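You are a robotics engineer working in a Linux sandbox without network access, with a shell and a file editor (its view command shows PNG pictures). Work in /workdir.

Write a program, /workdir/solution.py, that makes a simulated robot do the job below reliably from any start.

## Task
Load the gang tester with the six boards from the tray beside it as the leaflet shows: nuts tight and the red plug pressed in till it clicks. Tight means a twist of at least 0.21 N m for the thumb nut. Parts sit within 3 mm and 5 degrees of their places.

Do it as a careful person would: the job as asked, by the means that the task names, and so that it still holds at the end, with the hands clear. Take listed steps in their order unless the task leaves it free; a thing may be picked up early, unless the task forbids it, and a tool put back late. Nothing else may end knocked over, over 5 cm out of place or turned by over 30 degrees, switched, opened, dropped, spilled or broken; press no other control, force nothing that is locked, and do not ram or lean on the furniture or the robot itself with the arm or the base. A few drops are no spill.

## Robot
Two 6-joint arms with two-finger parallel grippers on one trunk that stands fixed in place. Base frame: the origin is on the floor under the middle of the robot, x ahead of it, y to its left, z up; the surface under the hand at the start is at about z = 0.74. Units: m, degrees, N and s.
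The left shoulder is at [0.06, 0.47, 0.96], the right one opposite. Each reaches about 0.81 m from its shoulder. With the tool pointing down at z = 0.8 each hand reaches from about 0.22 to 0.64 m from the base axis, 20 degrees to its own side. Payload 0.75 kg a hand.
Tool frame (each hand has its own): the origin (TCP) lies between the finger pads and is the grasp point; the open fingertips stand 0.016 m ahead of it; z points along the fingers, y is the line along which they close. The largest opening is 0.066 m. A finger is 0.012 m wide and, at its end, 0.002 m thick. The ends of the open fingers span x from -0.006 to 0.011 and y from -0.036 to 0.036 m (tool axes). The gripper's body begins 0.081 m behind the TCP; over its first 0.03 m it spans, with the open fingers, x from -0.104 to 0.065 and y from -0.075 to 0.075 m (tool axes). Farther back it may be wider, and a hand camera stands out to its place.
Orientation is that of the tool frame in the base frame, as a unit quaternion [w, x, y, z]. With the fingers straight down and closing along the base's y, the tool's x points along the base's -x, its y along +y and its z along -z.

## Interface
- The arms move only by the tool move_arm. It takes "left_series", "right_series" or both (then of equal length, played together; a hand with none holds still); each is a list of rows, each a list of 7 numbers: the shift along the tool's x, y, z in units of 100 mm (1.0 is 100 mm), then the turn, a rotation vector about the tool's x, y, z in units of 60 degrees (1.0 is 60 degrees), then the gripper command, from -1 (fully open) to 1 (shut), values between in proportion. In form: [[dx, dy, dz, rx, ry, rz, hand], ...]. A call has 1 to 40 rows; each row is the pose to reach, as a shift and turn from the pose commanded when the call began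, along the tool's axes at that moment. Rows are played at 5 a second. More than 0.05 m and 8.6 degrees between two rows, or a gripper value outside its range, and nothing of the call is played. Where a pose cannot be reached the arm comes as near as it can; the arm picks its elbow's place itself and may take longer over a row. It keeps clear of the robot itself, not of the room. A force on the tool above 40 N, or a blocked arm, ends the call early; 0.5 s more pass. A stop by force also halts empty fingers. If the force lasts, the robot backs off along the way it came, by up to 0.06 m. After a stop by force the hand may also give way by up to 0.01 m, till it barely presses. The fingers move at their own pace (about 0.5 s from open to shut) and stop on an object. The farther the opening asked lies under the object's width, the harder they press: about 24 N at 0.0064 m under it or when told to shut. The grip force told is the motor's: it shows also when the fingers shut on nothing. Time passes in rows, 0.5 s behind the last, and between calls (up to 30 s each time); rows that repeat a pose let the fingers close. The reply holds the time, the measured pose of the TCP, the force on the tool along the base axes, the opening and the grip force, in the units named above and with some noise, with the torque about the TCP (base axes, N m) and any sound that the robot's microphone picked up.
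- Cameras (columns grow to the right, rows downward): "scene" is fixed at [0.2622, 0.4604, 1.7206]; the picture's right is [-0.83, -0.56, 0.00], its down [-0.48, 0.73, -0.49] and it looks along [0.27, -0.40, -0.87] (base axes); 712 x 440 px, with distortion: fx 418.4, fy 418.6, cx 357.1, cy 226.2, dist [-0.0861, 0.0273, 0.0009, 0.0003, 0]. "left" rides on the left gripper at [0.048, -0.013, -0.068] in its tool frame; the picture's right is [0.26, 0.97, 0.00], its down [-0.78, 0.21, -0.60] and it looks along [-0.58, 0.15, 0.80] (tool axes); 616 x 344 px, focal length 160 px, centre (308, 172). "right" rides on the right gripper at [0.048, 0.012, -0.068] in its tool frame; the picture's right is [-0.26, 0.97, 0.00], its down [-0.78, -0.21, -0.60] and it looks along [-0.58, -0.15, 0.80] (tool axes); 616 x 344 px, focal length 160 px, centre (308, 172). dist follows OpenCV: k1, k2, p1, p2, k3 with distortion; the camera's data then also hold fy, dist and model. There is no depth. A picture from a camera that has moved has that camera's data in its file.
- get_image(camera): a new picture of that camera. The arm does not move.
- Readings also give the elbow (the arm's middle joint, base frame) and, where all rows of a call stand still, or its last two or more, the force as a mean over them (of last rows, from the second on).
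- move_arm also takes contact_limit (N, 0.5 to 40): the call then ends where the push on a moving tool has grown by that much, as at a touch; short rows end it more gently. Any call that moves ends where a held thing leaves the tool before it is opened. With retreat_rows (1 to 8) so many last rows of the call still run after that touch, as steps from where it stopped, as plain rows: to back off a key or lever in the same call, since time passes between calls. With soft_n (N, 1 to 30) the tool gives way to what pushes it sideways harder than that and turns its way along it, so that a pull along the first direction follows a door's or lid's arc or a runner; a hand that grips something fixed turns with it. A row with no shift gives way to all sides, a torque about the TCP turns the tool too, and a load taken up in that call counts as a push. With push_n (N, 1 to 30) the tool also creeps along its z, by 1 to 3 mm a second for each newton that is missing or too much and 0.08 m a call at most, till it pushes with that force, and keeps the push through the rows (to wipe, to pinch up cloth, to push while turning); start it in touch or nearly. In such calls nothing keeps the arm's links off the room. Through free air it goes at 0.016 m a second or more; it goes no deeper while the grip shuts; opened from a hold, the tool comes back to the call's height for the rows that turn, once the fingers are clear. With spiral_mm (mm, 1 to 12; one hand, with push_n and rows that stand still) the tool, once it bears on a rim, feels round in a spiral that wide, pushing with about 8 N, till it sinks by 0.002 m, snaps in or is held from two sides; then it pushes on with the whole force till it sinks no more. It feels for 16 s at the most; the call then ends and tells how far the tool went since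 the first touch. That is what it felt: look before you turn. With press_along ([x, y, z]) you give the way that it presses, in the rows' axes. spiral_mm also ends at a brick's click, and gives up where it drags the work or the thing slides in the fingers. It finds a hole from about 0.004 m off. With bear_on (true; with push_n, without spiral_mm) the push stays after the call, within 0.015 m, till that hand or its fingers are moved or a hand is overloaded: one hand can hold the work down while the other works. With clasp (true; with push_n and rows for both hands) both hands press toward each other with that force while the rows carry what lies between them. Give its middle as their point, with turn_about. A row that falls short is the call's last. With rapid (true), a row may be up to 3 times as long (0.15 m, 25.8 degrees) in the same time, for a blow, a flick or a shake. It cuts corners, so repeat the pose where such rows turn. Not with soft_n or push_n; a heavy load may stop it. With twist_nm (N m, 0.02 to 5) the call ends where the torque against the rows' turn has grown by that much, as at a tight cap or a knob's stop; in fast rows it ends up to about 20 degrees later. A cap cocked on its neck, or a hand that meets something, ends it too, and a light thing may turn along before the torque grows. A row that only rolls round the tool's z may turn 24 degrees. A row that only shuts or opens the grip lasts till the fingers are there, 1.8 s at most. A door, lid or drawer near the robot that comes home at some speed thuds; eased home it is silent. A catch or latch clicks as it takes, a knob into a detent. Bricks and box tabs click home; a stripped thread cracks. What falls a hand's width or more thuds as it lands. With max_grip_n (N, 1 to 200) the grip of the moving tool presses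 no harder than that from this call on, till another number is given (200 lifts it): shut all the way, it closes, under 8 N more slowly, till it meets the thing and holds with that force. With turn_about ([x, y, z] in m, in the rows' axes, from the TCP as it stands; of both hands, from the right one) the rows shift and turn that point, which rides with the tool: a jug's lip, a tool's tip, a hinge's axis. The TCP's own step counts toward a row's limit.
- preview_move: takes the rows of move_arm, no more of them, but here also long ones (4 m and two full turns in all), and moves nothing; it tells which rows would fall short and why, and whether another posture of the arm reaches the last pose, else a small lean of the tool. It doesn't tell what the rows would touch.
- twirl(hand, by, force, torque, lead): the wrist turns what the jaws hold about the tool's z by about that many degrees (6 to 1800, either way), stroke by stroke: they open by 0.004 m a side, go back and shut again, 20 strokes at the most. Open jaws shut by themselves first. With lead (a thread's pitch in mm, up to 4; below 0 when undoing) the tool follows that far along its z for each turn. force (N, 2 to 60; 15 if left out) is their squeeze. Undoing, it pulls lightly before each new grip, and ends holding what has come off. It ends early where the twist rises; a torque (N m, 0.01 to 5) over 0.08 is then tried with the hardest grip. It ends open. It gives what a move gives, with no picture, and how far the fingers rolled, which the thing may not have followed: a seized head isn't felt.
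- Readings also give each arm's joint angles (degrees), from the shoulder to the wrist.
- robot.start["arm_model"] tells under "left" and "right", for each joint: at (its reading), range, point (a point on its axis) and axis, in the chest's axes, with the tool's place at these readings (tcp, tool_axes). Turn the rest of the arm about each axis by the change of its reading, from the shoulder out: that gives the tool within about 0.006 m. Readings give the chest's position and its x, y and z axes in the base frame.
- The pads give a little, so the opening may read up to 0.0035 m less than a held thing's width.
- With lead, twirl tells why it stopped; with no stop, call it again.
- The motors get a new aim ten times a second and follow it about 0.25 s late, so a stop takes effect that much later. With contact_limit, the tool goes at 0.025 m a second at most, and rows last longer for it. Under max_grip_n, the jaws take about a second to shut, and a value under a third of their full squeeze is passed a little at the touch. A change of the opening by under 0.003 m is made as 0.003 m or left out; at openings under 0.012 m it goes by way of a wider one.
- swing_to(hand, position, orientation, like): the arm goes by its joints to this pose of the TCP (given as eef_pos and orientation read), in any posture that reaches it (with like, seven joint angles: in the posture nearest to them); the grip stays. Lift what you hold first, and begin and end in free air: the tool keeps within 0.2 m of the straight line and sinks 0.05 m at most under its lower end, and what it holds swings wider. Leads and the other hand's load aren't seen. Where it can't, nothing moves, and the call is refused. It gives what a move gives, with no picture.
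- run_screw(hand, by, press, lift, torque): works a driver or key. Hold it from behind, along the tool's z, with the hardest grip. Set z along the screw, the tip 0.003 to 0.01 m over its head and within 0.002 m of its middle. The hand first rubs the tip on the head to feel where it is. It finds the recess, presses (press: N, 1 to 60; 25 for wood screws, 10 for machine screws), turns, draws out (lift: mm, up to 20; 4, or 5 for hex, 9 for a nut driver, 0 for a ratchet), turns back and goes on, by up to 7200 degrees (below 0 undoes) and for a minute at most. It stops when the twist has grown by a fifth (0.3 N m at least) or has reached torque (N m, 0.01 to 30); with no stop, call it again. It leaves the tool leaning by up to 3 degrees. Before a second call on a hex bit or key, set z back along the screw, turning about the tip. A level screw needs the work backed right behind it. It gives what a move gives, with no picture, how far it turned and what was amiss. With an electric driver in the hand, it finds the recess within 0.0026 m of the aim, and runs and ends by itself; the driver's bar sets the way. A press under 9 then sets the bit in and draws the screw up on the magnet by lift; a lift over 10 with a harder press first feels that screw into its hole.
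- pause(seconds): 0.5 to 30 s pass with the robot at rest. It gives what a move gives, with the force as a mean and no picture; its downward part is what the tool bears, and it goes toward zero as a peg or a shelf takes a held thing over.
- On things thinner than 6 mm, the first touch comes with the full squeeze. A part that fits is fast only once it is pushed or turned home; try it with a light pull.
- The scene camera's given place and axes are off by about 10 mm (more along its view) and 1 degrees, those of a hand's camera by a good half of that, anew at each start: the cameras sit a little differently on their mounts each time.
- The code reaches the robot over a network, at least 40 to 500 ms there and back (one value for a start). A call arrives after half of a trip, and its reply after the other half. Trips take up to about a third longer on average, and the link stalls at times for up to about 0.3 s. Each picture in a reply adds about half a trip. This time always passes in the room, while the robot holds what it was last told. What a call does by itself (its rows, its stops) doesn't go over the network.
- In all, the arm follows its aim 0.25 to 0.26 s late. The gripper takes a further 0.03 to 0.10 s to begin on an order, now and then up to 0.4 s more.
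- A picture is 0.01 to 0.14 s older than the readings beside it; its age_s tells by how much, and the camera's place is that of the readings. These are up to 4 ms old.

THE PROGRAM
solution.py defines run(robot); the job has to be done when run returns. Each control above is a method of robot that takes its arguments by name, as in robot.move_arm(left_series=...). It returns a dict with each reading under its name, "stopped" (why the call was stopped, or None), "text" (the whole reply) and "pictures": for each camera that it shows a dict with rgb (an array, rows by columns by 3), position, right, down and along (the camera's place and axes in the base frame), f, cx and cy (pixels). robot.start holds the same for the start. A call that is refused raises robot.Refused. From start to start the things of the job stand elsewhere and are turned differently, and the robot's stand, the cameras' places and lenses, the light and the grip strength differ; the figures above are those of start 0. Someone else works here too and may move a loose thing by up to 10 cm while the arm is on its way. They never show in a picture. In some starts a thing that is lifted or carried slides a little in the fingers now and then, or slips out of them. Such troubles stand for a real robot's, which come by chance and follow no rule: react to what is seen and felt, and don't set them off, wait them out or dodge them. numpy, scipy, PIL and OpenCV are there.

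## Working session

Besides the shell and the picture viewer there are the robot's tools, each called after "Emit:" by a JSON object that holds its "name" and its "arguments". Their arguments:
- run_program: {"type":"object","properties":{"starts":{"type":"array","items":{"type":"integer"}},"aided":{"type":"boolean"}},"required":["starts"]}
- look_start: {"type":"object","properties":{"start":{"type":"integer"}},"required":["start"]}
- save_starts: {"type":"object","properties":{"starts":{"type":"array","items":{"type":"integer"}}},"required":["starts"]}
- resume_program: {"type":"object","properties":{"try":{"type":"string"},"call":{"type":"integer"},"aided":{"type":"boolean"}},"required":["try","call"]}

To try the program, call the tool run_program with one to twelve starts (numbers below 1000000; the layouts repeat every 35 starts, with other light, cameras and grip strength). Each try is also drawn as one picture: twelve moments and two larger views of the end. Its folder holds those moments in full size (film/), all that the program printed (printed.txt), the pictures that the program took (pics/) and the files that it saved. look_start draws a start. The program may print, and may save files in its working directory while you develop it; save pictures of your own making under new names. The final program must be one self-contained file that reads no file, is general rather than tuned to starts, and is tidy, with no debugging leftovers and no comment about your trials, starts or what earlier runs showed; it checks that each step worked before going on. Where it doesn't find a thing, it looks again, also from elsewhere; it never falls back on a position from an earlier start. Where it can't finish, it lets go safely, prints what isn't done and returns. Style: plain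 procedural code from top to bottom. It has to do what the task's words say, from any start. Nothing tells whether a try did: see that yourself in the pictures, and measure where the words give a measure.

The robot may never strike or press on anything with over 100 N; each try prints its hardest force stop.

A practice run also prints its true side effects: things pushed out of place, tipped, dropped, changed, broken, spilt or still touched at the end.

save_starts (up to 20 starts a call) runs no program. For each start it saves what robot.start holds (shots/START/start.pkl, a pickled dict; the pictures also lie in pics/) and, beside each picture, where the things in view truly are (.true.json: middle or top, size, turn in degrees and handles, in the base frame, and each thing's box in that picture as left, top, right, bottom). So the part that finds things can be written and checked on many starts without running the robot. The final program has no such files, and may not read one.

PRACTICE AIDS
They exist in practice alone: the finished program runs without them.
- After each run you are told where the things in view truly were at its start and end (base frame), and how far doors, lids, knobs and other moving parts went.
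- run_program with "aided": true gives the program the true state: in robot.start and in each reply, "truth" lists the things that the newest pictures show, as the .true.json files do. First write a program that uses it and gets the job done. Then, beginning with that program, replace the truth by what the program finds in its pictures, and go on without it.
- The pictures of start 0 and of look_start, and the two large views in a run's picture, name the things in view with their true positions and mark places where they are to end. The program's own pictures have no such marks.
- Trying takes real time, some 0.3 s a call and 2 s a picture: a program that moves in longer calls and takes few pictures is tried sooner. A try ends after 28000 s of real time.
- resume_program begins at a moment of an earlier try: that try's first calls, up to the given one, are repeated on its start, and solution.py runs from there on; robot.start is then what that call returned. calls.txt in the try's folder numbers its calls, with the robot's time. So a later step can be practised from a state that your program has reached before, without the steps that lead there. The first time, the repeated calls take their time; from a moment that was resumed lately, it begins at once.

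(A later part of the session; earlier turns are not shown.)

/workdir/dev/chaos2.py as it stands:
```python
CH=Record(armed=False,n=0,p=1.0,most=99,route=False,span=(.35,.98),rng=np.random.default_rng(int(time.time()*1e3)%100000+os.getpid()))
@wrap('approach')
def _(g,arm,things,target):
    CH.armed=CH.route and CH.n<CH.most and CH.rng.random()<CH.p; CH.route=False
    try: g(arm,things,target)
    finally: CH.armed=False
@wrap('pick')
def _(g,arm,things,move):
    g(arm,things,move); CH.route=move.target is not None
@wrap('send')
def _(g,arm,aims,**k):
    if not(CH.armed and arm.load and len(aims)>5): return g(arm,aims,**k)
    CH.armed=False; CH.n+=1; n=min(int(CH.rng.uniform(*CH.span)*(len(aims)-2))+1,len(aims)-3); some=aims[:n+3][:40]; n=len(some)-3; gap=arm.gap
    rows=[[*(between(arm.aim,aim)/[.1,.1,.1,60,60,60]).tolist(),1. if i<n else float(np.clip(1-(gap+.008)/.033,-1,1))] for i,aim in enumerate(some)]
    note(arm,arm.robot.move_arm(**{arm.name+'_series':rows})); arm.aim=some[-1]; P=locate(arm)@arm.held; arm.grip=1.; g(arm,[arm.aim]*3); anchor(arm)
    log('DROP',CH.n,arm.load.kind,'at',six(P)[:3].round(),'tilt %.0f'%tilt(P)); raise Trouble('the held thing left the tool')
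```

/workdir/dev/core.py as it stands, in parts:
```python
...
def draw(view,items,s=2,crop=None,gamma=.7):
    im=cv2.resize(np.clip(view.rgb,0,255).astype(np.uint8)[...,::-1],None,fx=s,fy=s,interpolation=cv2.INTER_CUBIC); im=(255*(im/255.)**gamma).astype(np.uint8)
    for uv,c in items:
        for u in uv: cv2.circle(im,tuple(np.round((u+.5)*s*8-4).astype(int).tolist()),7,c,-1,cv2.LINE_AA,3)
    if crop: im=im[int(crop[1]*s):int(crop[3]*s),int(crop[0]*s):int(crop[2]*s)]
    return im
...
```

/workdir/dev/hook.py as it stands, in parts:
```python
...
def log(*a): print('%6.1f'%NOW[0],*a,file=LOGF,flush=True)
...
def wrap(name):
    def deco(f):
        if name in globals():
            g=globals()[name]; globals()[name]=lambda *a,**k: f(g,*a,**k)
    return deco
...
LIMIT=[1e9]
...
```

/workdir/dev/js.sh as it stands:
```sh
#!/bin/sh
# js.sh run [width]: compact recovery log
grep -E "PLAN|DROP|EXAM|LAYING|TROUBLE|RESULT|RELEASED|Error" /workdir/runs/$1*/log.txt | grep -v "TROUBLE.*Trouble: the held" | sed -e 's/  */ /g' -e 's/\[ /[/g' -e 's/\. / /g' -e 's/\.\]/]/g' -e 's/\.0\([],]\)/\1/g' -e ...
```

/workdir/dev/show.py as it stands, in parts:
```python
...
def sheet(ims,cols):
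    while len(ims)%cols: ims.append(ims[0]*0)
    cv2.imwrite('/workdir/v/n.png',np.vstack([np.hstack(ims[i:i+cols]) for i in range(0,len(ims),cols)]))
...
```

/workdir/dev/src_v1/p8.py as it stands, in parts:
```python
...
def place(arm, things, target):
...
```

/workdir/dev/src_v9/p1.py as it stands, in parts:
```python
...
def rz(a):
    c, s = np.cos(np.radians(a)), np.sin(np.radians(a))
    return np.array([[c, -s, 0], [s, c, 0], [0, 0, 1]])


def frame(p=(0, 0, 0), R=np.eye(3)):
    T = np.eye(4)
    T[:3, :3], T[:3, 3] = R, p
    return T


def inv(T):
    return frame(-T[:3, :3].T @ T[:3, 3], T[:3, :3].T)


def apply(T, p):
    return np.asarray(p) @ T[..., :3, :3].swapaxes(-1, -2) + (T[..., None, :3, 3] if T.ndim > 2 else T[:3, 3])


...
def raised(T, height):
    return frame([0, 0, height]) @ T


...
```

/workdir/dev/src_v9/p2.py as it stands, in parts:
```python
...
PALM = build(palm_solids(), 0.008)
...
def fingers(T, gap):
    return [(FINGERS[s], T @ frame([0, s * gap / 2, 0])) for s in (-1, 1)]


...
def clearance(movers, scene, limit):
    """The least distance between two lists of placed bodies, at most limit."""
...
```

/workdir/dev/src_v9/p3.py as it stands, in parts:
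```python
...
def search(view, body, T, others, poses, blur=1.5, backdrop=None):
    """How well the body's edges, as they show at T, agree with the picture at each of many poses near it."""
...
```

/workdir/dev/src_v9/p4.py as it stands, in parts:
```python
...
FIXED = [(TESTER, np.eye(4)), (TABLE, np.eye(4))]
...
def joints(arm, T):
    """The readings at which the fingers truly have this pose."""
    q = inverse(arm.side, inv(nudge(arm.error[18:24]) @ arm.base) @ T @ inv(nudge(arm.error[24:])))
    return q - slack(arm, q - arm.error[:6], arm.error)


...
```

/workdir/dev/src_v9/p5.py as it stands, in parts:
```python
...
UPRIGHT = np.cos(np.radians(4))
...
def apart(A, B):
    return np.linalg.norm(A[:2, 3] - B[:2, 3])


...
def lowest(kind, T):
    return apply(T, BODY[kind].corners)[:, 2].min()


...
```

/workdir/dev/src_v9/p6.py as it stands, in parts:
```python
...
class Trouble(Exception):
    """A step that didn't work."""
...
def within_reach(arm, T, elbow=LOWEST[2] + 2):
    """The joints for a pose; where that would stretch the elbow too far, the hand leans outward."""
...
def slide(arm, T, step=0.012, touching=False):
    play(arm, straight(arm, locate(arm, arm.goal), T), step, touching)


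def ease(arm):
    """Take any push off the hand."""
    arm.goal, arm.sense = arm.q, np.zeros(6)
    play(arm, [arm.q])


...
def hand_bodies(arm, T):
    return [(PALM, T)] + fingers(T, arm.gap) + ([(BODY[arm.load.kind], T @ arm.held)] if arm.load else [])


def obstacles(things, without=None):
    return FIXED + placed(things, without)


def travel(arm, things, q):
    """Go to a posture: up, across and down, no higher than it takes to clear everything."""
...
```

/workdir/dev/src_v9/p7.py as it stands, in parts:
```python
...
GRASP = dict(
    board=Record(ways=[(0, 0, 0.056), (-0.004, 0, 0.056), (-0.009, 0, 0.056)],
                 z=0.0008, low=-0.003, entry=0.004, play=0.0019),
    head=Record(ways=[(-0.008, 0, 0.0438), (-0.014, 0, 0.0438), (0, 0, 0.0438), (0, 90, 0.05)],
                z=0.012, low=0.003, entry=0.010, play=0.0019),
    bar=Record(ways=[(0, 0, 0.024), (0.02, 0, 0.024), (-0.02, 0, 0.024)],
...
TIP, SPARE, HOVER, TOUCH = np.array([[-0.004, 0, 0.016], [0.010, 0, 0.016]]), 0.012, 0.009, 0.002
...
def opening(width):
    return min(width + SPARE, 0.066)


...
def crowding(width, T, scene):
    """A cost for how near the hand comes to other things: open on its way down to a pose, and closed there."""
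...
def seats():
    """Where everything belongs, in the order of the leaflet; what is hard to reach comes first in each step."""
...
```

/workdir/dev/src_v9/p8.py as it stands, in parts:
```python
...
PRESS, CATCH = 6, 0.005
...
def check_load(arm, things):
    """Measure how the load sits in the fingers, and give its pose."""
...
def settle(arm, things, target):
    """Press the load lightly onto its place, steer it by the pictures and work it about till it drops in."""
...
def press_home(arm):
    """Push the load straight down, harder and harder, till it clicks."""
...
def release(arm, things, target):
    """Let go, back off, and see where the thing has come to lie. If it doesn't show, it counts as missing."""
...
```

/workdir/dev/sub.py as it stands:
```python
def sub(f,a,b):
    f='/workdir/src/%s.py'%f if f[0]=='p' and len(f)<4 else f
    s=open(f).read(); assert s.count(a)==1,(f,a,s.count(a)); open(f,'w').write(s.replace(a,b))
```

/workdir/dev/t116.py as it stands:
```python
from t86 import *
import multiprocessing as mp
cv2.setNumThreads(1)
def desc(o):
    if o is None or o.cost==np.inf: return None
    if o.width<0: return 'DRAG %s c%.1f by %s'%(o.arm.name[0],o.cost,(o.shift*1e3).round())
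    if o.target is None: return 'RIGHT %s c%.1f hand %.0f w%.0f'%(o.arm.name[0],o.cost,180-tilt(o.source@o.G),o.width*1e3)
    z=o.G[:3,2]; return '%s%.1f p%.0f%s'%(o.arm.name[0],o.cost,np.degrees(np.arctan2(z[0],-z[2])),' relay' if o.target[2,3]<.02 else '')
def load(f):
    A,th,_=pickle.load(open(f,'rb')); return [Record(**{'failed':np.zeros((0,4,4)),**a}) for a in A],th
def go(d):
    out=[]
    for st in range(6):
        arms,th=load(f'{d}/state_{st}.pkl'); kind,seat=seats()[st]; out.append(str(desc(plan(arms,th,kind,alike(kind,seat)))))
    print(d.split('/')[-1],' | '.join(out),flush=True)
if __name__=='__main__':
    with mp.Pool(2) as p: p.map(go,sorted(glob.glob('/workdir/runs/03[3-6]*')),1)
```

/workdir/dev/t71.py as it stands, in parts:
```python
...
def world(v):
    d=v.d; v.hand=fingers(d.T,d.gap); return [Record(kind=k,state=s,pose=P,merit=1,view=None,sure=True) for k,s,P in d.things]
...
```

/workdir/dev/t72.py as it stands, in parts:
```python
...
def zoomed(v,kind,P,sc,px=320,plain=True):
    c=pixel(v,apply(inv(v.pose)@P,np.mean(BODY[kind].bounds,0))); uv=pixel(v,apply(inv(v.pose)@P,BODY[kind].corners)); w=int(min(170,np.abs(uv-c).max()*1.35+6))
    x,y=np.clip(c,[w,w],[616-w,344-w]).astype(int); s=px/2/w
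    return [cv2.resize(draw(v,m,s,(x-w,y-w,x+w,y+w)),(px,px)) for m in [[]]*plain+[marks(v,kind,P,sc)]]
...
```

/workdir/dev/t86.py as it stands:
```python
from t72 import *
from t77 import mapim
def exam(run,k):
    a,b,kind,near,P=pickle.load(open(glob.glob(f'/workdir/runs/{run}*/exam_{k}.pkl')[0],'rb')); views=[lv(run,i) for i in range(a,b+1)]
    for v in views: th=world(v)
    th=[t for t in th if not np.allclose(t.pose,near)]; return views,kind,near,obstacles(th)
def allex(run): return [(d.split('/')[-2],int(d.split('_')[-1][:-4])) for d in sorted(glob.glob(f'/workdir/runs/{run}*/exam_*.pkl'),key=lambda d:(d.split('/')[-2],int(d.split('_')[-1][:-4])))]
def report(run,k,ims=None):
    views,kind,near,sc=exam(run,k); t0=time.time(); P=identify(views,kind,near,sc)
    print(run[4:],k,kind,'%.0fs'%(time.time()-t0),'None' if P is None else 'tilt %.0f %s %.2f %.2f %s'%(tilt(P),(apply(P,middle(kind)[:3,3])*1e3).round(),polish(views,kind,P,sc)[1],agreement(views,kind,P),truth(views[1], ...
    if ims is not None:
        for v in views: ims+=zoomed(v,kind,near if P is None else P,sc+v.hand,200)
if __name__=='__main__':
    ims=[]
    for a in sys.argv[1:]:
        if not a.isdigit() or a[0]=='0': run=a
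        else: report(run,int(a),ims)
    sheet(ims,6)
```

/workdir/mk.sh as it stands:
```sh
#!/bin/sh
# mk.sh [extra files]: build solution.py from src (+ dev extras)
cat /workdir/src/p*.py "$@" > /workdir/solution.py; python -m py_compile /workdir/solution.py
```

View /workdir/v/n.png

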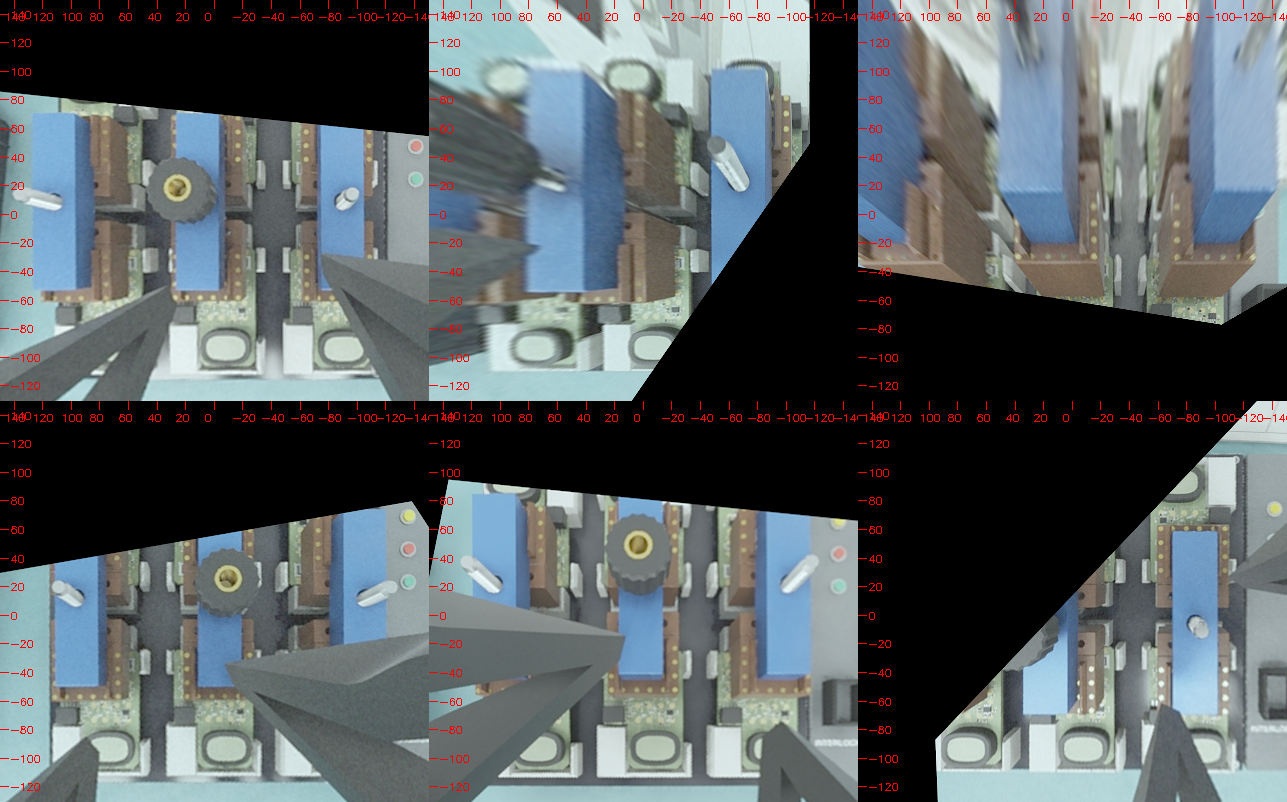

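```bash
cd /workdir; ls runs/037_start51 runs/037_start51/film | head -40; grep -A25 "DROP 1 nut at \[ 55\.\|DROP 1 nut" runs/037_start51/log.txt | grep -E "TEXT|blobs|DROP|KEYS" | cut -c1-220 | head; grep -n "thud" runs/037_start51/log.txt | tail -3 | cut -c1-200
```

```text
runs/037_start51:
calls.txt
exam_139.pkl
exam_147.pkl
exam_199.pkl
exam_286.pkl
exam_295.pkl
exam_322.pkl
exam_327.pkl
exam_33.pkl
exam_333.pkl
exam_356.pkl
exam_359.pkl
exam_369.pkl
exam_38.pkl
exam_380.pkl
exam_396.pkl
exam_405.pkl
exam_408.pkl
exam_416.pkl
exam_419.pkl
exam_42.pkl
exam_48.pkl
exam_65.pkl
film
film.png
log.txt
pics
printed.txt
solution.py
state_0.pkl
state_1.pkl
state_10.pkl
state_11.pkl
state_12.pkl
state_13.pkl
state_14.pkl
state_15.pkl
state_16.pkl
state_17.pkl
2428.2 DROP 1 nut at [ 55. -32. 143.] tilt 56
2432.8   blobs nut []
2444.1   blobs nut [[6.0, -23.0, 60.0]]
2476.7   blobs nut []
790:2038.4 TEXT move_arm | right joints allow a turn about the tool's z of: [270.0, -70.0] heard: thud
880:2262.4 KEYS [('heard', 'thud')]
881:2262.4 TEXT move_arm | right joints allow a turn about the tool's z of: [310.0, -30.0] heard: thud
```

```bash
cd /workdir; ls runs/037_start51/film; python - <<'E'
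import cv2,glob,numpy as np
f=sorted(glob.glob('/workdir/runs/037_start51/film/*'))
ims=[cv2.imread(x) for x in f[-4:]]; print([i.shape for i in ims])
E
cd dev; cat > t120.py <<'E'
from t116 import *
ims=[]
for k in map(int,sys.argv[2:]):
    v=lv(sys.argv[1],k); ims.append(draw(v,[],s=1,gamma=.6))
cv2.imwrite('/workdir/v/n.png',np.vstack([np.hstack(ims[i:i+2]) for i in range(0,len(ims),2)]))
E
grep -E "travel|look|EXAM" ../runs/037_start51/log.txt | awk '$1>2428 && $1<2625' | grep -B1 look | grep -v "^--" | cut -c1-60 | paste - - | cut -c1-110 | head -30
```

```text
00_0s.png
01_59s.png
02_153s.png
03_312s.png
04_493s.png
05_765s.png
06_1068s.png
07_1318s.png
08_1625s.png
09_2229s.png
10_2753s.png
11_3292s.png
[(400, 640, 3), (400, 640, 3), (400, 640, 3), (400, 640, 3)]
2432.8   look 318 call 1078 True [ 0.5 -0.3 -0.4]	2444.1   travel r [ -93. -100.  278.] err [ 1.2  0.   1.   0
2444.1   look 319 call 1081 True [ 0.1 -0.2 -0.1]	2449.9   travel r [-51. -35. 125.] err [-0.7  0.   2.6  0.2 
2449.9   look 320 call 1084 True [-0.   0.3  0.1]	2457.3   travel r [ -0. -42. 120.] err [-1.4  1.3  0.2 -0.  
2457.3   look 321 call 1087 False [0. 0. 0.]	2463.8   travel r [-51. -35. 125.] err [ 0.1  0.3  0.6 -0.  
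2463.8   look 322 call 1090 True [0.5 0.3 0.7]	2476.7   travel r [-215.   24.  188.] err [ 0.2 -0.8 -0.7 -0
2476.7   look 323 call 1093 True [-0.3 -0.2  0.2]	2485.3   travel r [-38. -58. 197.] err [-1.2  0.5  0.1 -0.  
2485.3   look 324 call 1096 True [ 0.3 -0.1 -0.8]	2494.7   travel r [-69.  26. 125.] err [ 1.1 -1.3  2.7 -0.  
2494.7   look 325 call 1099 True [-0.1  0.   0.1]	2503.5   travel r [-69.  26. 126.] err [ 1.  -1.5  1.1  0.  
2503.5   look 326 call 1102 False [0. 0. 0.]	2510.2   travel r [-20.  -1. 158.] err [-0.4  0.9  1.2  0.1 
2510.2   look 327 call 1105 True [-0.1 -0.2  0.3]	2522.9   travel r [  -6. -328.  241.] err [-0.3 -0.   0.2  0
2522.9   look 328 call 1108 True [ 0.1  0.4 -0.1]	2527.9   travel r [-105. -353.  245.] err [ 0.3 -0.1 -0.   0
2527.9   look 329 call 1111 True [0.3 0.1 0.7]	2537.9   travel l [-77. 125. 270.] err [ 0.2 -0.1 -0.1  0.  
2537.9   look 330 call 1116 True [0.4 0.5 0.2]	2544.5   travel l [-74. -16. 126.] err [-1.7 -1.3  1.   0.2 
2544.5   look 331 call 1119 True [-0.3 -0.2 -0.3]	2553.3   travel l [-63. -22. 141.] err [ 1.1  1.5 -0.   0.1 
2553.3   look 332 call 1122 True [ 0.1 -0.6  0.2]	2573.5   travel r [ -9. -87. 117.] err [-0.1 -0.7  1.3  0.1 
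2573.5   look 333 call 1128 True [-0.1 -0.1 -0.9]	2595.7   travel l [-214.   48.  183.] err [-1.8 -0.1  0.8  0
2595.7   look 334 call 1134 True [0.1 0.3 0. ]	2604.3   travel l [-68. 129. 202.] err [-1.  -0.4 -0.5  0.  
2604.3   look 335 call 1137 True [-0.3 -0.3  0.3]	2612.4   travel l [ -2. 383. 248.] err [ 0.1  0.3 -0.1  0.1 
2612.4   look 336 call 1140 True [ 0.1  0.2 -0.1]	2617.8   travel l [-149.  401.  245.] err [ 1.1  0.6 -6.6  0
2617.8   look 337 call 1143 True [-0.  -0.3 -0. ]	2617.8   look 338 call 1144 True [-0.2  0.  -0.2]
2624.3   travel l [-98. 162. 264.] err [-1.5  0.7 -0.1  0.1 	2624.3   look 339 call 1147 True [ 0.4 -0.1 -0.1]
```

```bash
cd /workdir/dev; python t120.py 037_start51 318 319 324 328 330 336
```

```text
(no output)
```

View /workdir/v/n.png

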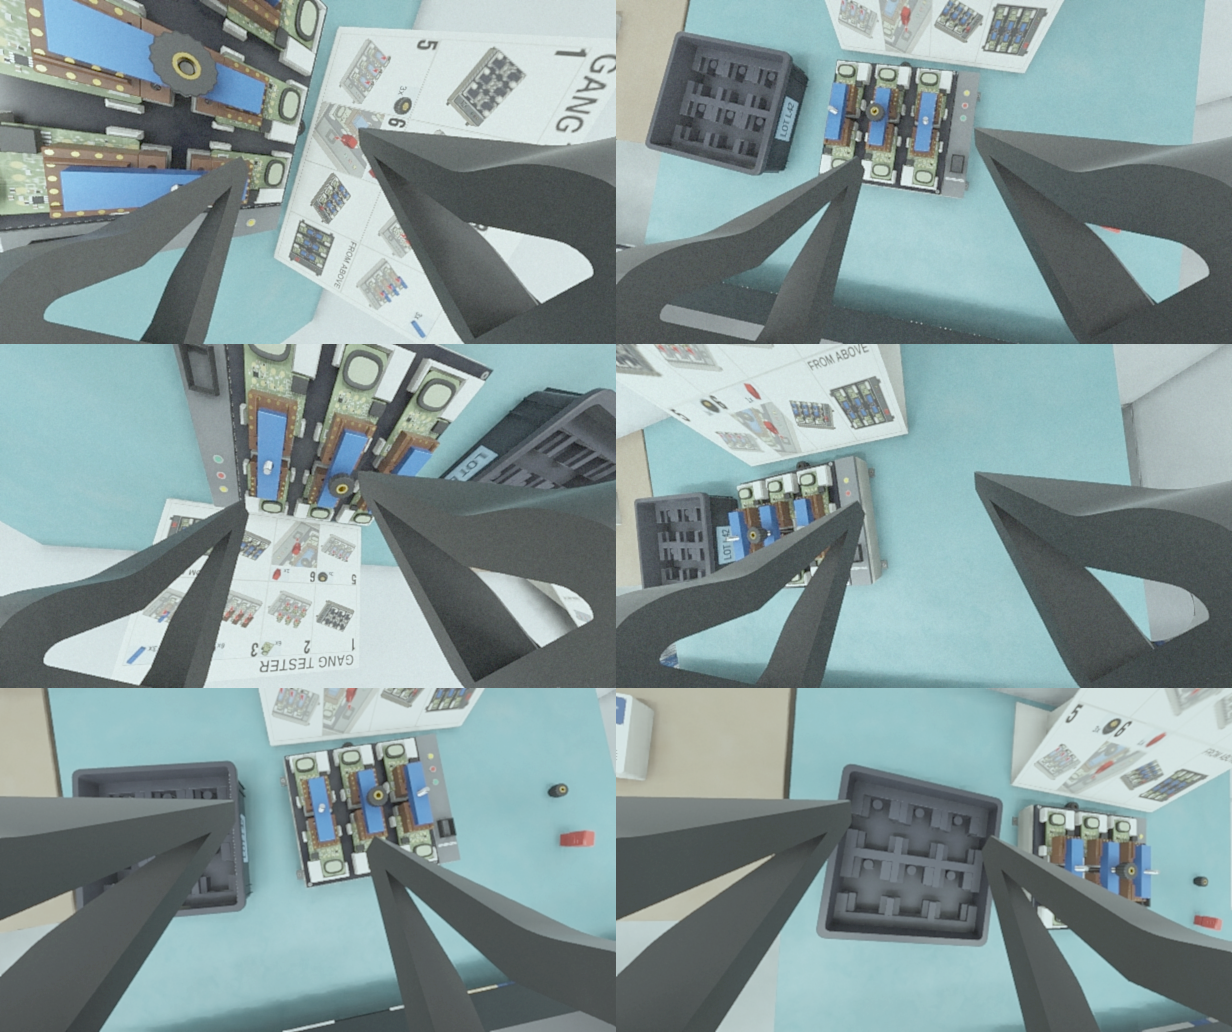

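```bash
cd /workdir/dev; cat > t121.py <<'E'
from t116 import *
ims=[]
for k in (246,247,248,249):
    v=lv('037_start52',k); d=v.d; P=d.T@d.held
    print(k,'nut low %.1f'%(1e3*lowest('nut',P)),'finger low %.1f'%(1e3*min(apply(B,b.corners)[:,2].min() for b,B in fingers(d.T,d.gap))),'palm %.1f'%(1e3*apply(d.T,PALM.corners)[:,2].min()),(d.held[:3,3]*1e3).round(1))
    th=world(v); ims+=zoomed(v,'nut',P,FIXED+v.hand,300)
sheet(ims,4)
E
python t121.py
```

```text
246 nut low 27.0 finger low 31.4 palm 38.5 [8.7 0.  9.7]
247 nut low 36.4 finger low 45.2 palm 43.3 [10.2 -0.5 13. ]
248 nut low 15.9 finger low 23.8 palm 4.6 [11.6  0.4  5.5]
249 nut low 36.1 finger low 44.0 palm 47.7 [11.6  0.4  5.5]
```

View /workdir/v/n.png

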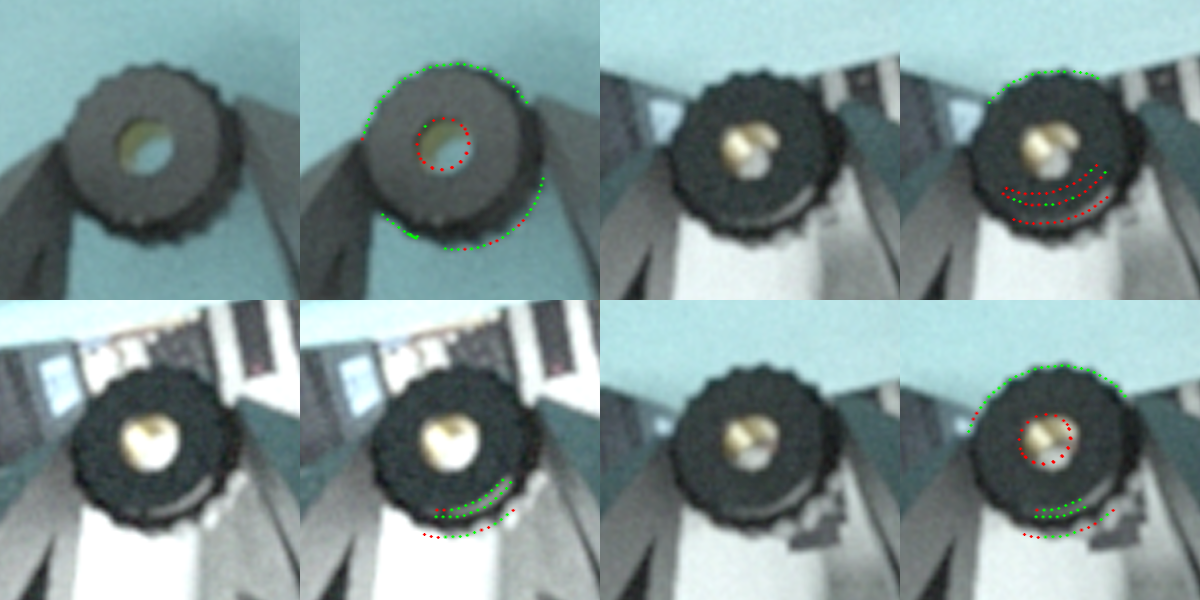

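```bash
cd /workdir/dev; python - <<'E'
from sub import sub
sub('p8','''def approach(arm, things, target):
    """Bring the load to just above its place."""
    height = GRASP[arm.load.kind].entry + HOVER
    travel(arm, things, within_reach(arm, raised(target @ inv(arm.held), height + 0.02), 30))
    check_load(arm, things)
    slide(arm, raised(target @ inv(arm.held), height))
    check_load(arm, things)
''','''def check_room(arm, things, target):
    """Measure the load, and make sure that the hand can still put it in its place."""
    check_load(arm, things)
    T = raised(target @ inv(arm.held), 0.005)
    if crowding(arm.gap - 0.003, T, obstacles(things)) == np.inf or joints(arm, T)[2] < 25:
        raise Trouble(f'a {arm.load.kind} has slid too far in the fingers')


def approach(arm, things, target):
    """Bring the load to just above its place."""
    height = GRASP[arm.load.kind].entry + HOVER + CATCH * (arm.load.kind == 'plug')
    travel(arm, things, within_reach(arm, raised(target @ inv(arm.held), height + 0.02), 30))
    check_room(arm, things, target)
    slide(arm, raised(target @ inv(arm.held), height))
    check_room(arm, things, target)
''')
sub('p8','''    approach(arm, things, target)
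    slide(arm, raised(target @ inv(arm.held), -0.003), 0.006, True)
    if target[2, 2] > UPRIGHT:
        return release(arm, things, target)
    ease(arm)
''','''    """Put the load on the table. Where the hand can only stand it at a tilt, it backs off and lets it topple."""
    if target[2, 2] > UPRIGHT:
        approach(arm, things, target)
        slide(arm, raised(target @ inv(arm.held), -0.003), 0.006, True)
        return release(arm, things, target)
    travel(arm, things, within_reach(arm, raised(target @ inv(arm.held), 0.03)))
    slide(arm, raised(target @ inv(arm.held), -TOUCH), 0.006, True)
    ease(arm)
''')
sub('p8','''    rest = raised(target, CATCH * (kind == 'plug'))
    for _ in range(3):
        approach(arm, things, rest)
        T = raised(target @ inv(arm.held), 0.005)
        if crowding(arm.gap - 0.003, T, obstacles(things)) == np.inf or joints(arm, T)[2] < 25:
            raise Trouble(f'a {kind} has slid too far in the fingers')
        if settle(arm, things, rest) and (kind != 'plug' or press_home(arm)):
''','''    for _ in range(3):
        approach(arm, things, target)
        if settle(arm, things, raised(target, CATCH * (kind == 'plug'))) and (kind != 'plug' or press_home(arm)):
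''')
E
cd ..; awk 'length>120' src/*.py; grep -c "slid too far" runs/03*/log.txt | grep -v ":0"; for r in 36 39 44 47 48; do echo == $r; sh dev/js.sh 037_start$r 100 | grep -E "RIGHT|DRAG|LAYING|None|^[0-9]* !|tilt [1-9][0-9]" | cut -c1-90 | head -24; done
```

```text
runs/033_start9/log.txt:1
runs/037_start51/log.txt:1
== 36
1355 DROP 1 bar at [-133 36 139] tilt 47
1386 EXAM v192 bar [-186 -58 3] apart [55 66 52] array[-182. -52. 13] tilt 90 0.95 0.89 TR
1399 PLAN bar RIGHT r c14.6 from [-187 -49 13] tilt 90 hand 16 camup 0.3 w12
1421 LAYING [-250 30 14] tilt 36 hand 54
== 39
243 ! a board is not where it was
1084 PLAN bar DRAG r c1.7 from [73 -134 45] by [-0 -90 0]
1290 PLAN bar DRAG r c0.8 from [66 -204 1] by [-25 -43 0]
== 44
597 EXAM v79 board [-291 -62 6] apart [51 72 53] array[-285. -59. 6] tilt 175 0.73 0.65 TR
606 PLAN board RIGHT r c23.0 from [-285 -59 8] tilt 175 hand 49 camup -0.8 w56
611 ! a board is not where it was
646 EXAM v87 board [-290 -62 6] apart [48 70 53] array[-285. -59. 6] tilt 174 0.72 0.61 TR
655 PLAN board RIGHT r c23.9 from [-285 -59 8] tilt 174 hand 33 camup 0.6 w56
673 LAYING [-210 -50 40] tilt 72 hand 69
929 ! a head is not where it was
1397 DROP 1 bar at [-139 36 145] tilt 39
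1571 DROP 1 nut at [78 -252 132] tilt 48
== 47
320 DROP 1 board at [-170 26 189] tilt 42
1144 DROP 1 bar at [-124 37 140] tilt 48
1262 PLAN bar DRAG l c0.0 from [-154 82 -0] by [-40 0 0]
== 48
663 EXAM v102 head [-182 64 4] apart [57 52 92] array[-182. 65. 12] tilt 179 0.85 0.94 TRU
679 PLAN head RIGHT l c21.9 from [-182 65 24] tilt 179 hand 49 camup 0.7 w44
693 LAYING [-210 30 22] tilt 68 hand 64
738 EXAM v113 head [-192 -51 -8] apart [53 66 73] array[-209. 5. 26] tilt 90 0.82 0.75 TRU
755 PLAN head RIGHT r c5.5 from [-209 17 26] tilt 90 hand 48 camup 0.7 w44
778 LAYING [-210 30 -0] tilt 0 hand 42
1084 ! a bar is not where it was
1463 EXAM v244 nut [-6 64 55] apart [59 28 47] None TRUE far
1489 EXAM v247 nut [-32 54 57] apart [33 45 49] None TRUE far
1552 EXAM v255 nut [68 -425 1] apart [59 69 100] array[62. -422. 13] tilt 89 0.88 0.70 TRU
1563 PLAN nut RIGHT r c14.6 from [54 -422 13] tilt 89 hand 22 camup 0.4 w15
1577 LAYING [-210 30 9] tilt 52 hand 38
```

```bash
cd /workdir; for r in 033_start9 037_start51; do grep -B12 "slid too far" runs/$r/log.txt | grep -E "PLAN|load|TROUBLE" | cut -c1-170; done; cat > dev/t122.py <<'E'
from t116 import *
import re
# replay the room check on every approach measurement of past runs
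def go(d):
    L=open(d+'/log.txt').read().split('\n'); n=bad=0; out=[]
    f=sorted(glob.glob(d+'/state_*.pkl'))
    if not f: return
    arms,_=load(f[0]); after=0
    for i,l in enumerate(L):
        if 'STATE' in l: arms,_=load(d+'/state_%s.pkl'%l.split()[2])
        if 'PLAN' in l: m=re.search(r' to \[(.*?)\]',l); tg=m and [float(x) for x in m.group(1).split()]
        if 'LAYING' in l: tg=None
        if ' load v' in l and 'travel' in L[i-1] and tg:
            k=int(re.search(r'load v(\d+)',l).group(1)); v=lv(d.split('/')[-1],k); w=lv(d.split('/')[-1],k+1) if os.path.exists(d+'/views/%d.pkl'%(k+1)) else None
            if w is None or not w.d.load: continue
            arm=[a for a in arms if a.name==v.d.name][0]; th=world(v); target=frame(np.array(tg[:3])/1e3,rz(tg[3]))
            s=[S for kk,S in seats() if kk==v.d.load and apart(S,target)<.005]
            if s: target=frame(s[0][:3,3],target[:3,:3])
            T=raised(target@inv(w.d.held),.005); c=crowding(v.d.gap-.003,T,obstacles(th)); e=joints(arm,T)[2]; n+=1
            if c>1.75 or e<27: out.append('v%d %s c%.2f e%.0f'%(k,v.d.load,c,e))
    print(d.split('/')[-1],n,out,flush=True)
with mp.Pool(2) as p: p.map(go,sorted(glob.glob('/workdir/runs/03[3567]*')),1)
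E
cd dev; python t122.py
```

```text
 420.6   load v42 - 0.97/440 slip [0.3 0.  0.2] off [-95.  211.1   9.4   0.7   0.2 155.6] up 9.8 Fz -5 TRUE [-160.5  292.8   66. ] y-115 t0
 430.3   load v43 + 0.86/433 slip [-0.  -4.2 11.7] off [ -0.4   0.8  28.9  -0.4 -11.4   0.8] up 37.4 Fz 2 TRUE [-67.5  82.8  86. ] y91 t12
 434.0   load v44 - 0.79/427 slip [-0.   0.2 -1.5] off [ 6.1 -5.1 44.7 -4.8 -3.5  0.2] up 49.4 Fz 6 TRUE [-69.5  85.8  88. ] y91 t4
 434.0 TROUBLE <run_path>.Trouble: a board has slid too far in the fingers
 693.3   load v70 - 0.84/462 slip [-0.1  0.2  0.1] off [-278.8  -50.3  -24.5    0.1    0.8  -90.9] up -23.9 Fz -4 TRUE [-211.5   30.8   33. ] y179 t0
 707.5   load v71 + 0.90/487 slip [ 4.1 -1.8  3.7] off [ 4.   1.  31.9  0.   3.8  0.2] up 34.7 Fz 2 TRUE [69.5 82.8 89. ] y-90 t3
 710.6   load v72 + 0.90/467 slip [ 0.  -0.1 -0.1] off [ 1.1  0.4 14.9 -0.  -0.1  0.1] up 15.0 Fz 2 TRUE [66.5 81.8 72. ] y-90 t0
 710.6 TROUBLE <run_path>.Trouble: a board has slid too far in the fingers
033_start12 27 []
033_start13 27 []
033_start17 29 []
033_start14 30 ['v169 bar cinf e48', 'v178 bar c1.86 e48']
033_start4 31 []
033_start9 29 ['v43 board c0.51 e12']
035_start18 28 []
035_start19 25 ['v17 board cinf e57']
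035_start20 24 []
035_start21 25 []
035_start22 24 []
035_start23 28 []
035_start24 25 []
035_start37 24 []
036_start38 19 []
036_start40 23 []
036_start41 26 []
036_start42 29 ['v137 head cinf e72']
036_start43 18 []
036_start45 28 []
036_start46 26 []
036_start50 23 []
037_start36 28 []
037_start39 29 []
037_start44 28 []
037_start47 30 []
037_start48 28 []
037_start49 27 []
037_start51 28 ['v71 board cinf e50']
037_start52 28 []
```

```bash
cd /workdir; for x in "033_start14 169" "035_start19 17" "036_start42 137"; do set -- $x; grep -E "PLAN|load v|RELEASED|TROUBLE|DROP" runs/$1/log.txt | grep -B2 -A3 "load v$2 " | cut -c1-165; echo; done; cat > dev/t123.py <<'E'
from t116 import *
for run,k,tg in (('033_start14',169,None),('035_start19',17,None),('036_start42',137,None)):
    v=lv(run,k); w=lv(run,k+1); th=world(v); L=open(f'/workdir/runs/{run}/log.txt').read().split('load v%d '%k)[0]
    import re; tg=[float(x) for x in re.findall(r'PLAN.* to \[(.*?)\]',L)[-1].split()]; target=frame(np.array(tg[:3])/1e3,rz(tg[3]))
    T=raised(target@inv(w.d.held),.005); sc=obstacles(th); names=['tester','table']+[t.kind+str((t.pose[:3,3]*1e3).round()) for t in th]
    for n,o in zip(names,sc):
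        a=clearance(fingers(T,opening(v.d.gap-.003)),[o],.01); b=clearance([(PALM,T)],[o],.02)
        if a<.004 or b<.008: print(run,n,'%.1f %.1f'%(a*1e3,b*1e3))
E
cd dev; python t123.py
```

```text
1278.1   load v167 + 0.93/188 slip [ 0.  0. -0.] off [ 0.3  1.1  4.2  0.4 -0.1  0.3] up 4.4 Fz 2 TRUE [  0.5 -81.2  86. ] y-90 t1
1282.0   load v168 + 0.97/179 slip [ 0.2  0.3 -0.2] off [-0.1  0.4  5.   0.4 -0.   0.3] up 5.1 Fz -2 TRUE [  0.5 -82.2  87. ] y-90 t1
1285.7   load v169 + 0.96/236 slip [-0.5 -0.4  0.1] off [-2.  -2.7 34.3 -1.1  1.3 -0.3] up 35.7 Fz -4 TRUE [ -2.5 -85.2 116. ] y-90 t1
1288.1   load v170 + 0.99/234 slip [-0.4 -0.4  0.2] off [ 0.8 -0.  31.6  0.1 -0.1 -0.1] up 31.7 Fz -2 TRUE [  0.5 -82.2 114. ] y-90 t0
1291.2   load v171 + 0.84/229 slip [-0.2 -0.2  0.2] off [-0.9 -0.8 16.2 -0.5  0.1  0.4] up 16.4 Fz 2 TRUE [ -1.5 -83.2  99. ] y-90 t0
1296.0   load v172 + 0.94/188 slip [ 0.4  0.3 -0.2] off [ 0.1  1.1  3.6 -0.   0.  -0. ] up 3.6 Fz 5 TRUE [ -0.5 -81.2  86. ] y-90 t0

 167.3 PLAN board l c3.0 p-3  from [ 28. 303.  36. -16.] to [-210.   30.    4.    0.] call 71 cpu 5.7
 196.9   load v16 - 0.93/444 slip [ 0.2 -0.6  0. ] off [239.  274.4  60.1  -0.2   0.1 -16.6] up 60.2 Fz -5 TRUE [ 28.5 303.8  67. ] y-107 t0
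 202.2   load v17 + 0.93/506 slip [ 0.4 -0.5  0.1] off [ 0.5 -0.3 34.3  0.4  0.1  0.2] up 34.6 Fz 2 TRUE [-210.5   29.8   40. ] y-90 t1
 205.8   load v18 + 0.92/506 slip [-0.1  0.1  0.1] off [ 0.5 -0.6 14.1  0.1 -0.1  0. ] up 14.2 Fz 2 TRUE [-209.5   29.8   20. ] y-90 t0
 212.3 RELEASED board 0.94/553 [ 1.5 -0.3 -0.5 -0.  -0.1 -0.5] up -0.5 TRUE [-209.5   29.8    5. ] y-91 t0
 212.3 PLAN board r c2.8 p-12  from [-209.   30.    3.   -1.] to [-66.   0.  56. 180.] call 94 cpu 0.5

 868.3 RELEASED head 0.88/565 [ 0.2 -0.4 -0.4  0.1 -0.3  0.1] up -0.2 TRUE [-33.5 -82.2  69. ] y90 t0
 888.0   load v136 + 0.81/477 slip [-0.2  0.2  0.2] off [ 1.1 82.5 28.4 -0.1 -0.5 -0.3] up 28.6 Fz -5 TRUE [-32.5   0.8  97. ] y90 t0
 899.7   load v137 - 0.83/499 slip [ 0.1 -0.7  0.4] off [-179.9  111.5  -17.8    0.1   -0.3   90.1] up -17.7 Fz 3 TRUE [-213.5   27.8   51. ] y-180 t0
 901.5   load v138 - 0.82/498 slip [-0.1  0.2  0.2] off [-179.9  111.6  -38.7    0.     0.3   90.4] up -38.6 Fz 2 TRUE [-212.5   27.8   30. ] y-180 t1
 907.6 RELEASED head 0.91/559 [-1.3  1.4  0.2 -0.2 -0.2  0.3] up 0.4 TRUE [-211.5   29.8   11. ] y-180 t0
 992.6 PLAN head r c2.4 p-27  from [-211.   30.    0.  -90.] to [-33.   0.  58. 180.] call 515 cpu 0.2

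033_start14 head[-33. -82.  58.] 0.0 20.0
035_start19 table -0.2 20.0
036_start42 head[-33. -82.  58.] 3.9 20.0
```

```bash
cd /workdir/dev; cp src_v9/p8.py ../src/p8.py; python - <<'E'
from sub import sub
sub('p8','''    approach(arm, things, target)
    slide(arm, raised(target @ inv(arm.held), -0.003), 0.006, True)
    if target[2, 2] > UPRIGHT:
        return release(arm, things, target)
    ease(arm)
''','''    """Put the load on the table. Where the hand can only stand it at a tilt, it backs off and lets it topple."""
    upright = target[2, 2] > UPRIGHT
    if upright:
        approach(arm, things, target)
    else:
        travel(arm, things, within_reach(arm, raised(target @ inv(arm.held), 0.03)))
    T = target @ inv(arm.held)
    low = min(apply(B, body.corners)[:, 2].min() for body, B in hand_bodies(arm, T))
    slide(arm, raised(T, -low - 0.003), 0.006, True)
    if upright:
        return release(arm, things, target)
    ease(arm)
''')
E
cd ..; awk 'length>120' src/*.py; grep -n -A20 "^def set_down" src/p8.py; cat dev/ex18.py
```

```text
326:def set_down(arm, things, target):
327-    """Put the load on the table. Where the hand can only stand it at a tilt, it backs off and lets it topple."""
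328-    upright = target[2, 2] > UPRIGHT
329-    if upright:
330-        approach(arm, things, target)
331-    else:
332-        travel(arm, things, within_reach(arm, raised(target @ inv(arm.held), 0.03)))
333-    T = target @ inv(arm.held)
334-    low = min(apply(B, body.corners)[:, 2].min() for body, B in hand_bodies(arm, T))
335-    slide(arm, raised(T, -low - 0.003), 0.006, True)
336-    if upright:
337-        return release(arm, things, target)
338-    ease(arm)
339-    set_fingers(arm, opening(arm.gap))
340-    slide(arm, locate(arm) @ frame([0, 0, -0.025]))
341-    clear_off(arm, things)
342-
343-
344-def fit_in(arm, things, target):
345-    """Seat the load and let it go. The plug first rests on its catch and is then pressed home."""
346-    kind, arm.heard = arm.load.kind, ''
_fasten=fasten
def fasten(arms,things,nut):
    if abs(nut.pose[1,3])<.01 and CH.rng.random()<.4: _fasten(arms,things,nut)
STEAL=[CH.rng.random()<.4]; CH.span=(.05,.8)
@wrap('install')
def _(g,arms,things,kind,seat):
    CH.n=0; CH.most=1; CH.p=dict(board=.06,head=.1,bar=.6,nut=.45,plug=.4)[kind]; r=g(arms,things,kind,seat); log('RESULT installed',kind)
    if STEAL[0] and kind=='head' and vacant(things)[0][0]=='bar':
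        STEAL[0]=False; CH.most=0; t=[t for t in things if t.kind=='head'][CH.rng.integers(6)]; P=t.pose; t.state='loose'
        m=choose_grip(arms,[o for o in things if o is not t],'head',[(t,P)],[raised(T,0) for T in free_spots(things,'head')][:24])
        if m.cost<np.inf: carry_out(arms,things,m,P); log('RESULT stolen',six(P)[:3],six(t.pose)[:3])
        t.pose,t.state,t.sure,t.merit=P,'set',True,1
        if not any(o is t for o in things): things.append(t)
    return r
LIMIT[0]=3600
```

```bash
cd /workdir; cat > dev/ex19.py <<'E'
_fasten=fasten
def fasten(arms,things,nut):
    if abs(nut.pose[1,3])<.01 and CH.rng.random()<.25: _fasten(arms,things,nut)
CH.span=(.05,.6)
@wrap('install')
def _(g,arms,things,kind,seat):
    CH.n=0; CH.most=1; CH.p=dict(board=.2,head=.25,bar=.3,nut=.4,plug=.6)[kind]; r=g(arms,things,kind,seat); log('RESULT installed',kind)
    return r
LIMIT[0]=3600
E
./mk.sh dev/hook.py dev/chaos2.py dev/ex19.py; rm -rf dev/src_v9; cp -r src dev/src_v9
```

```text
(no output)
```

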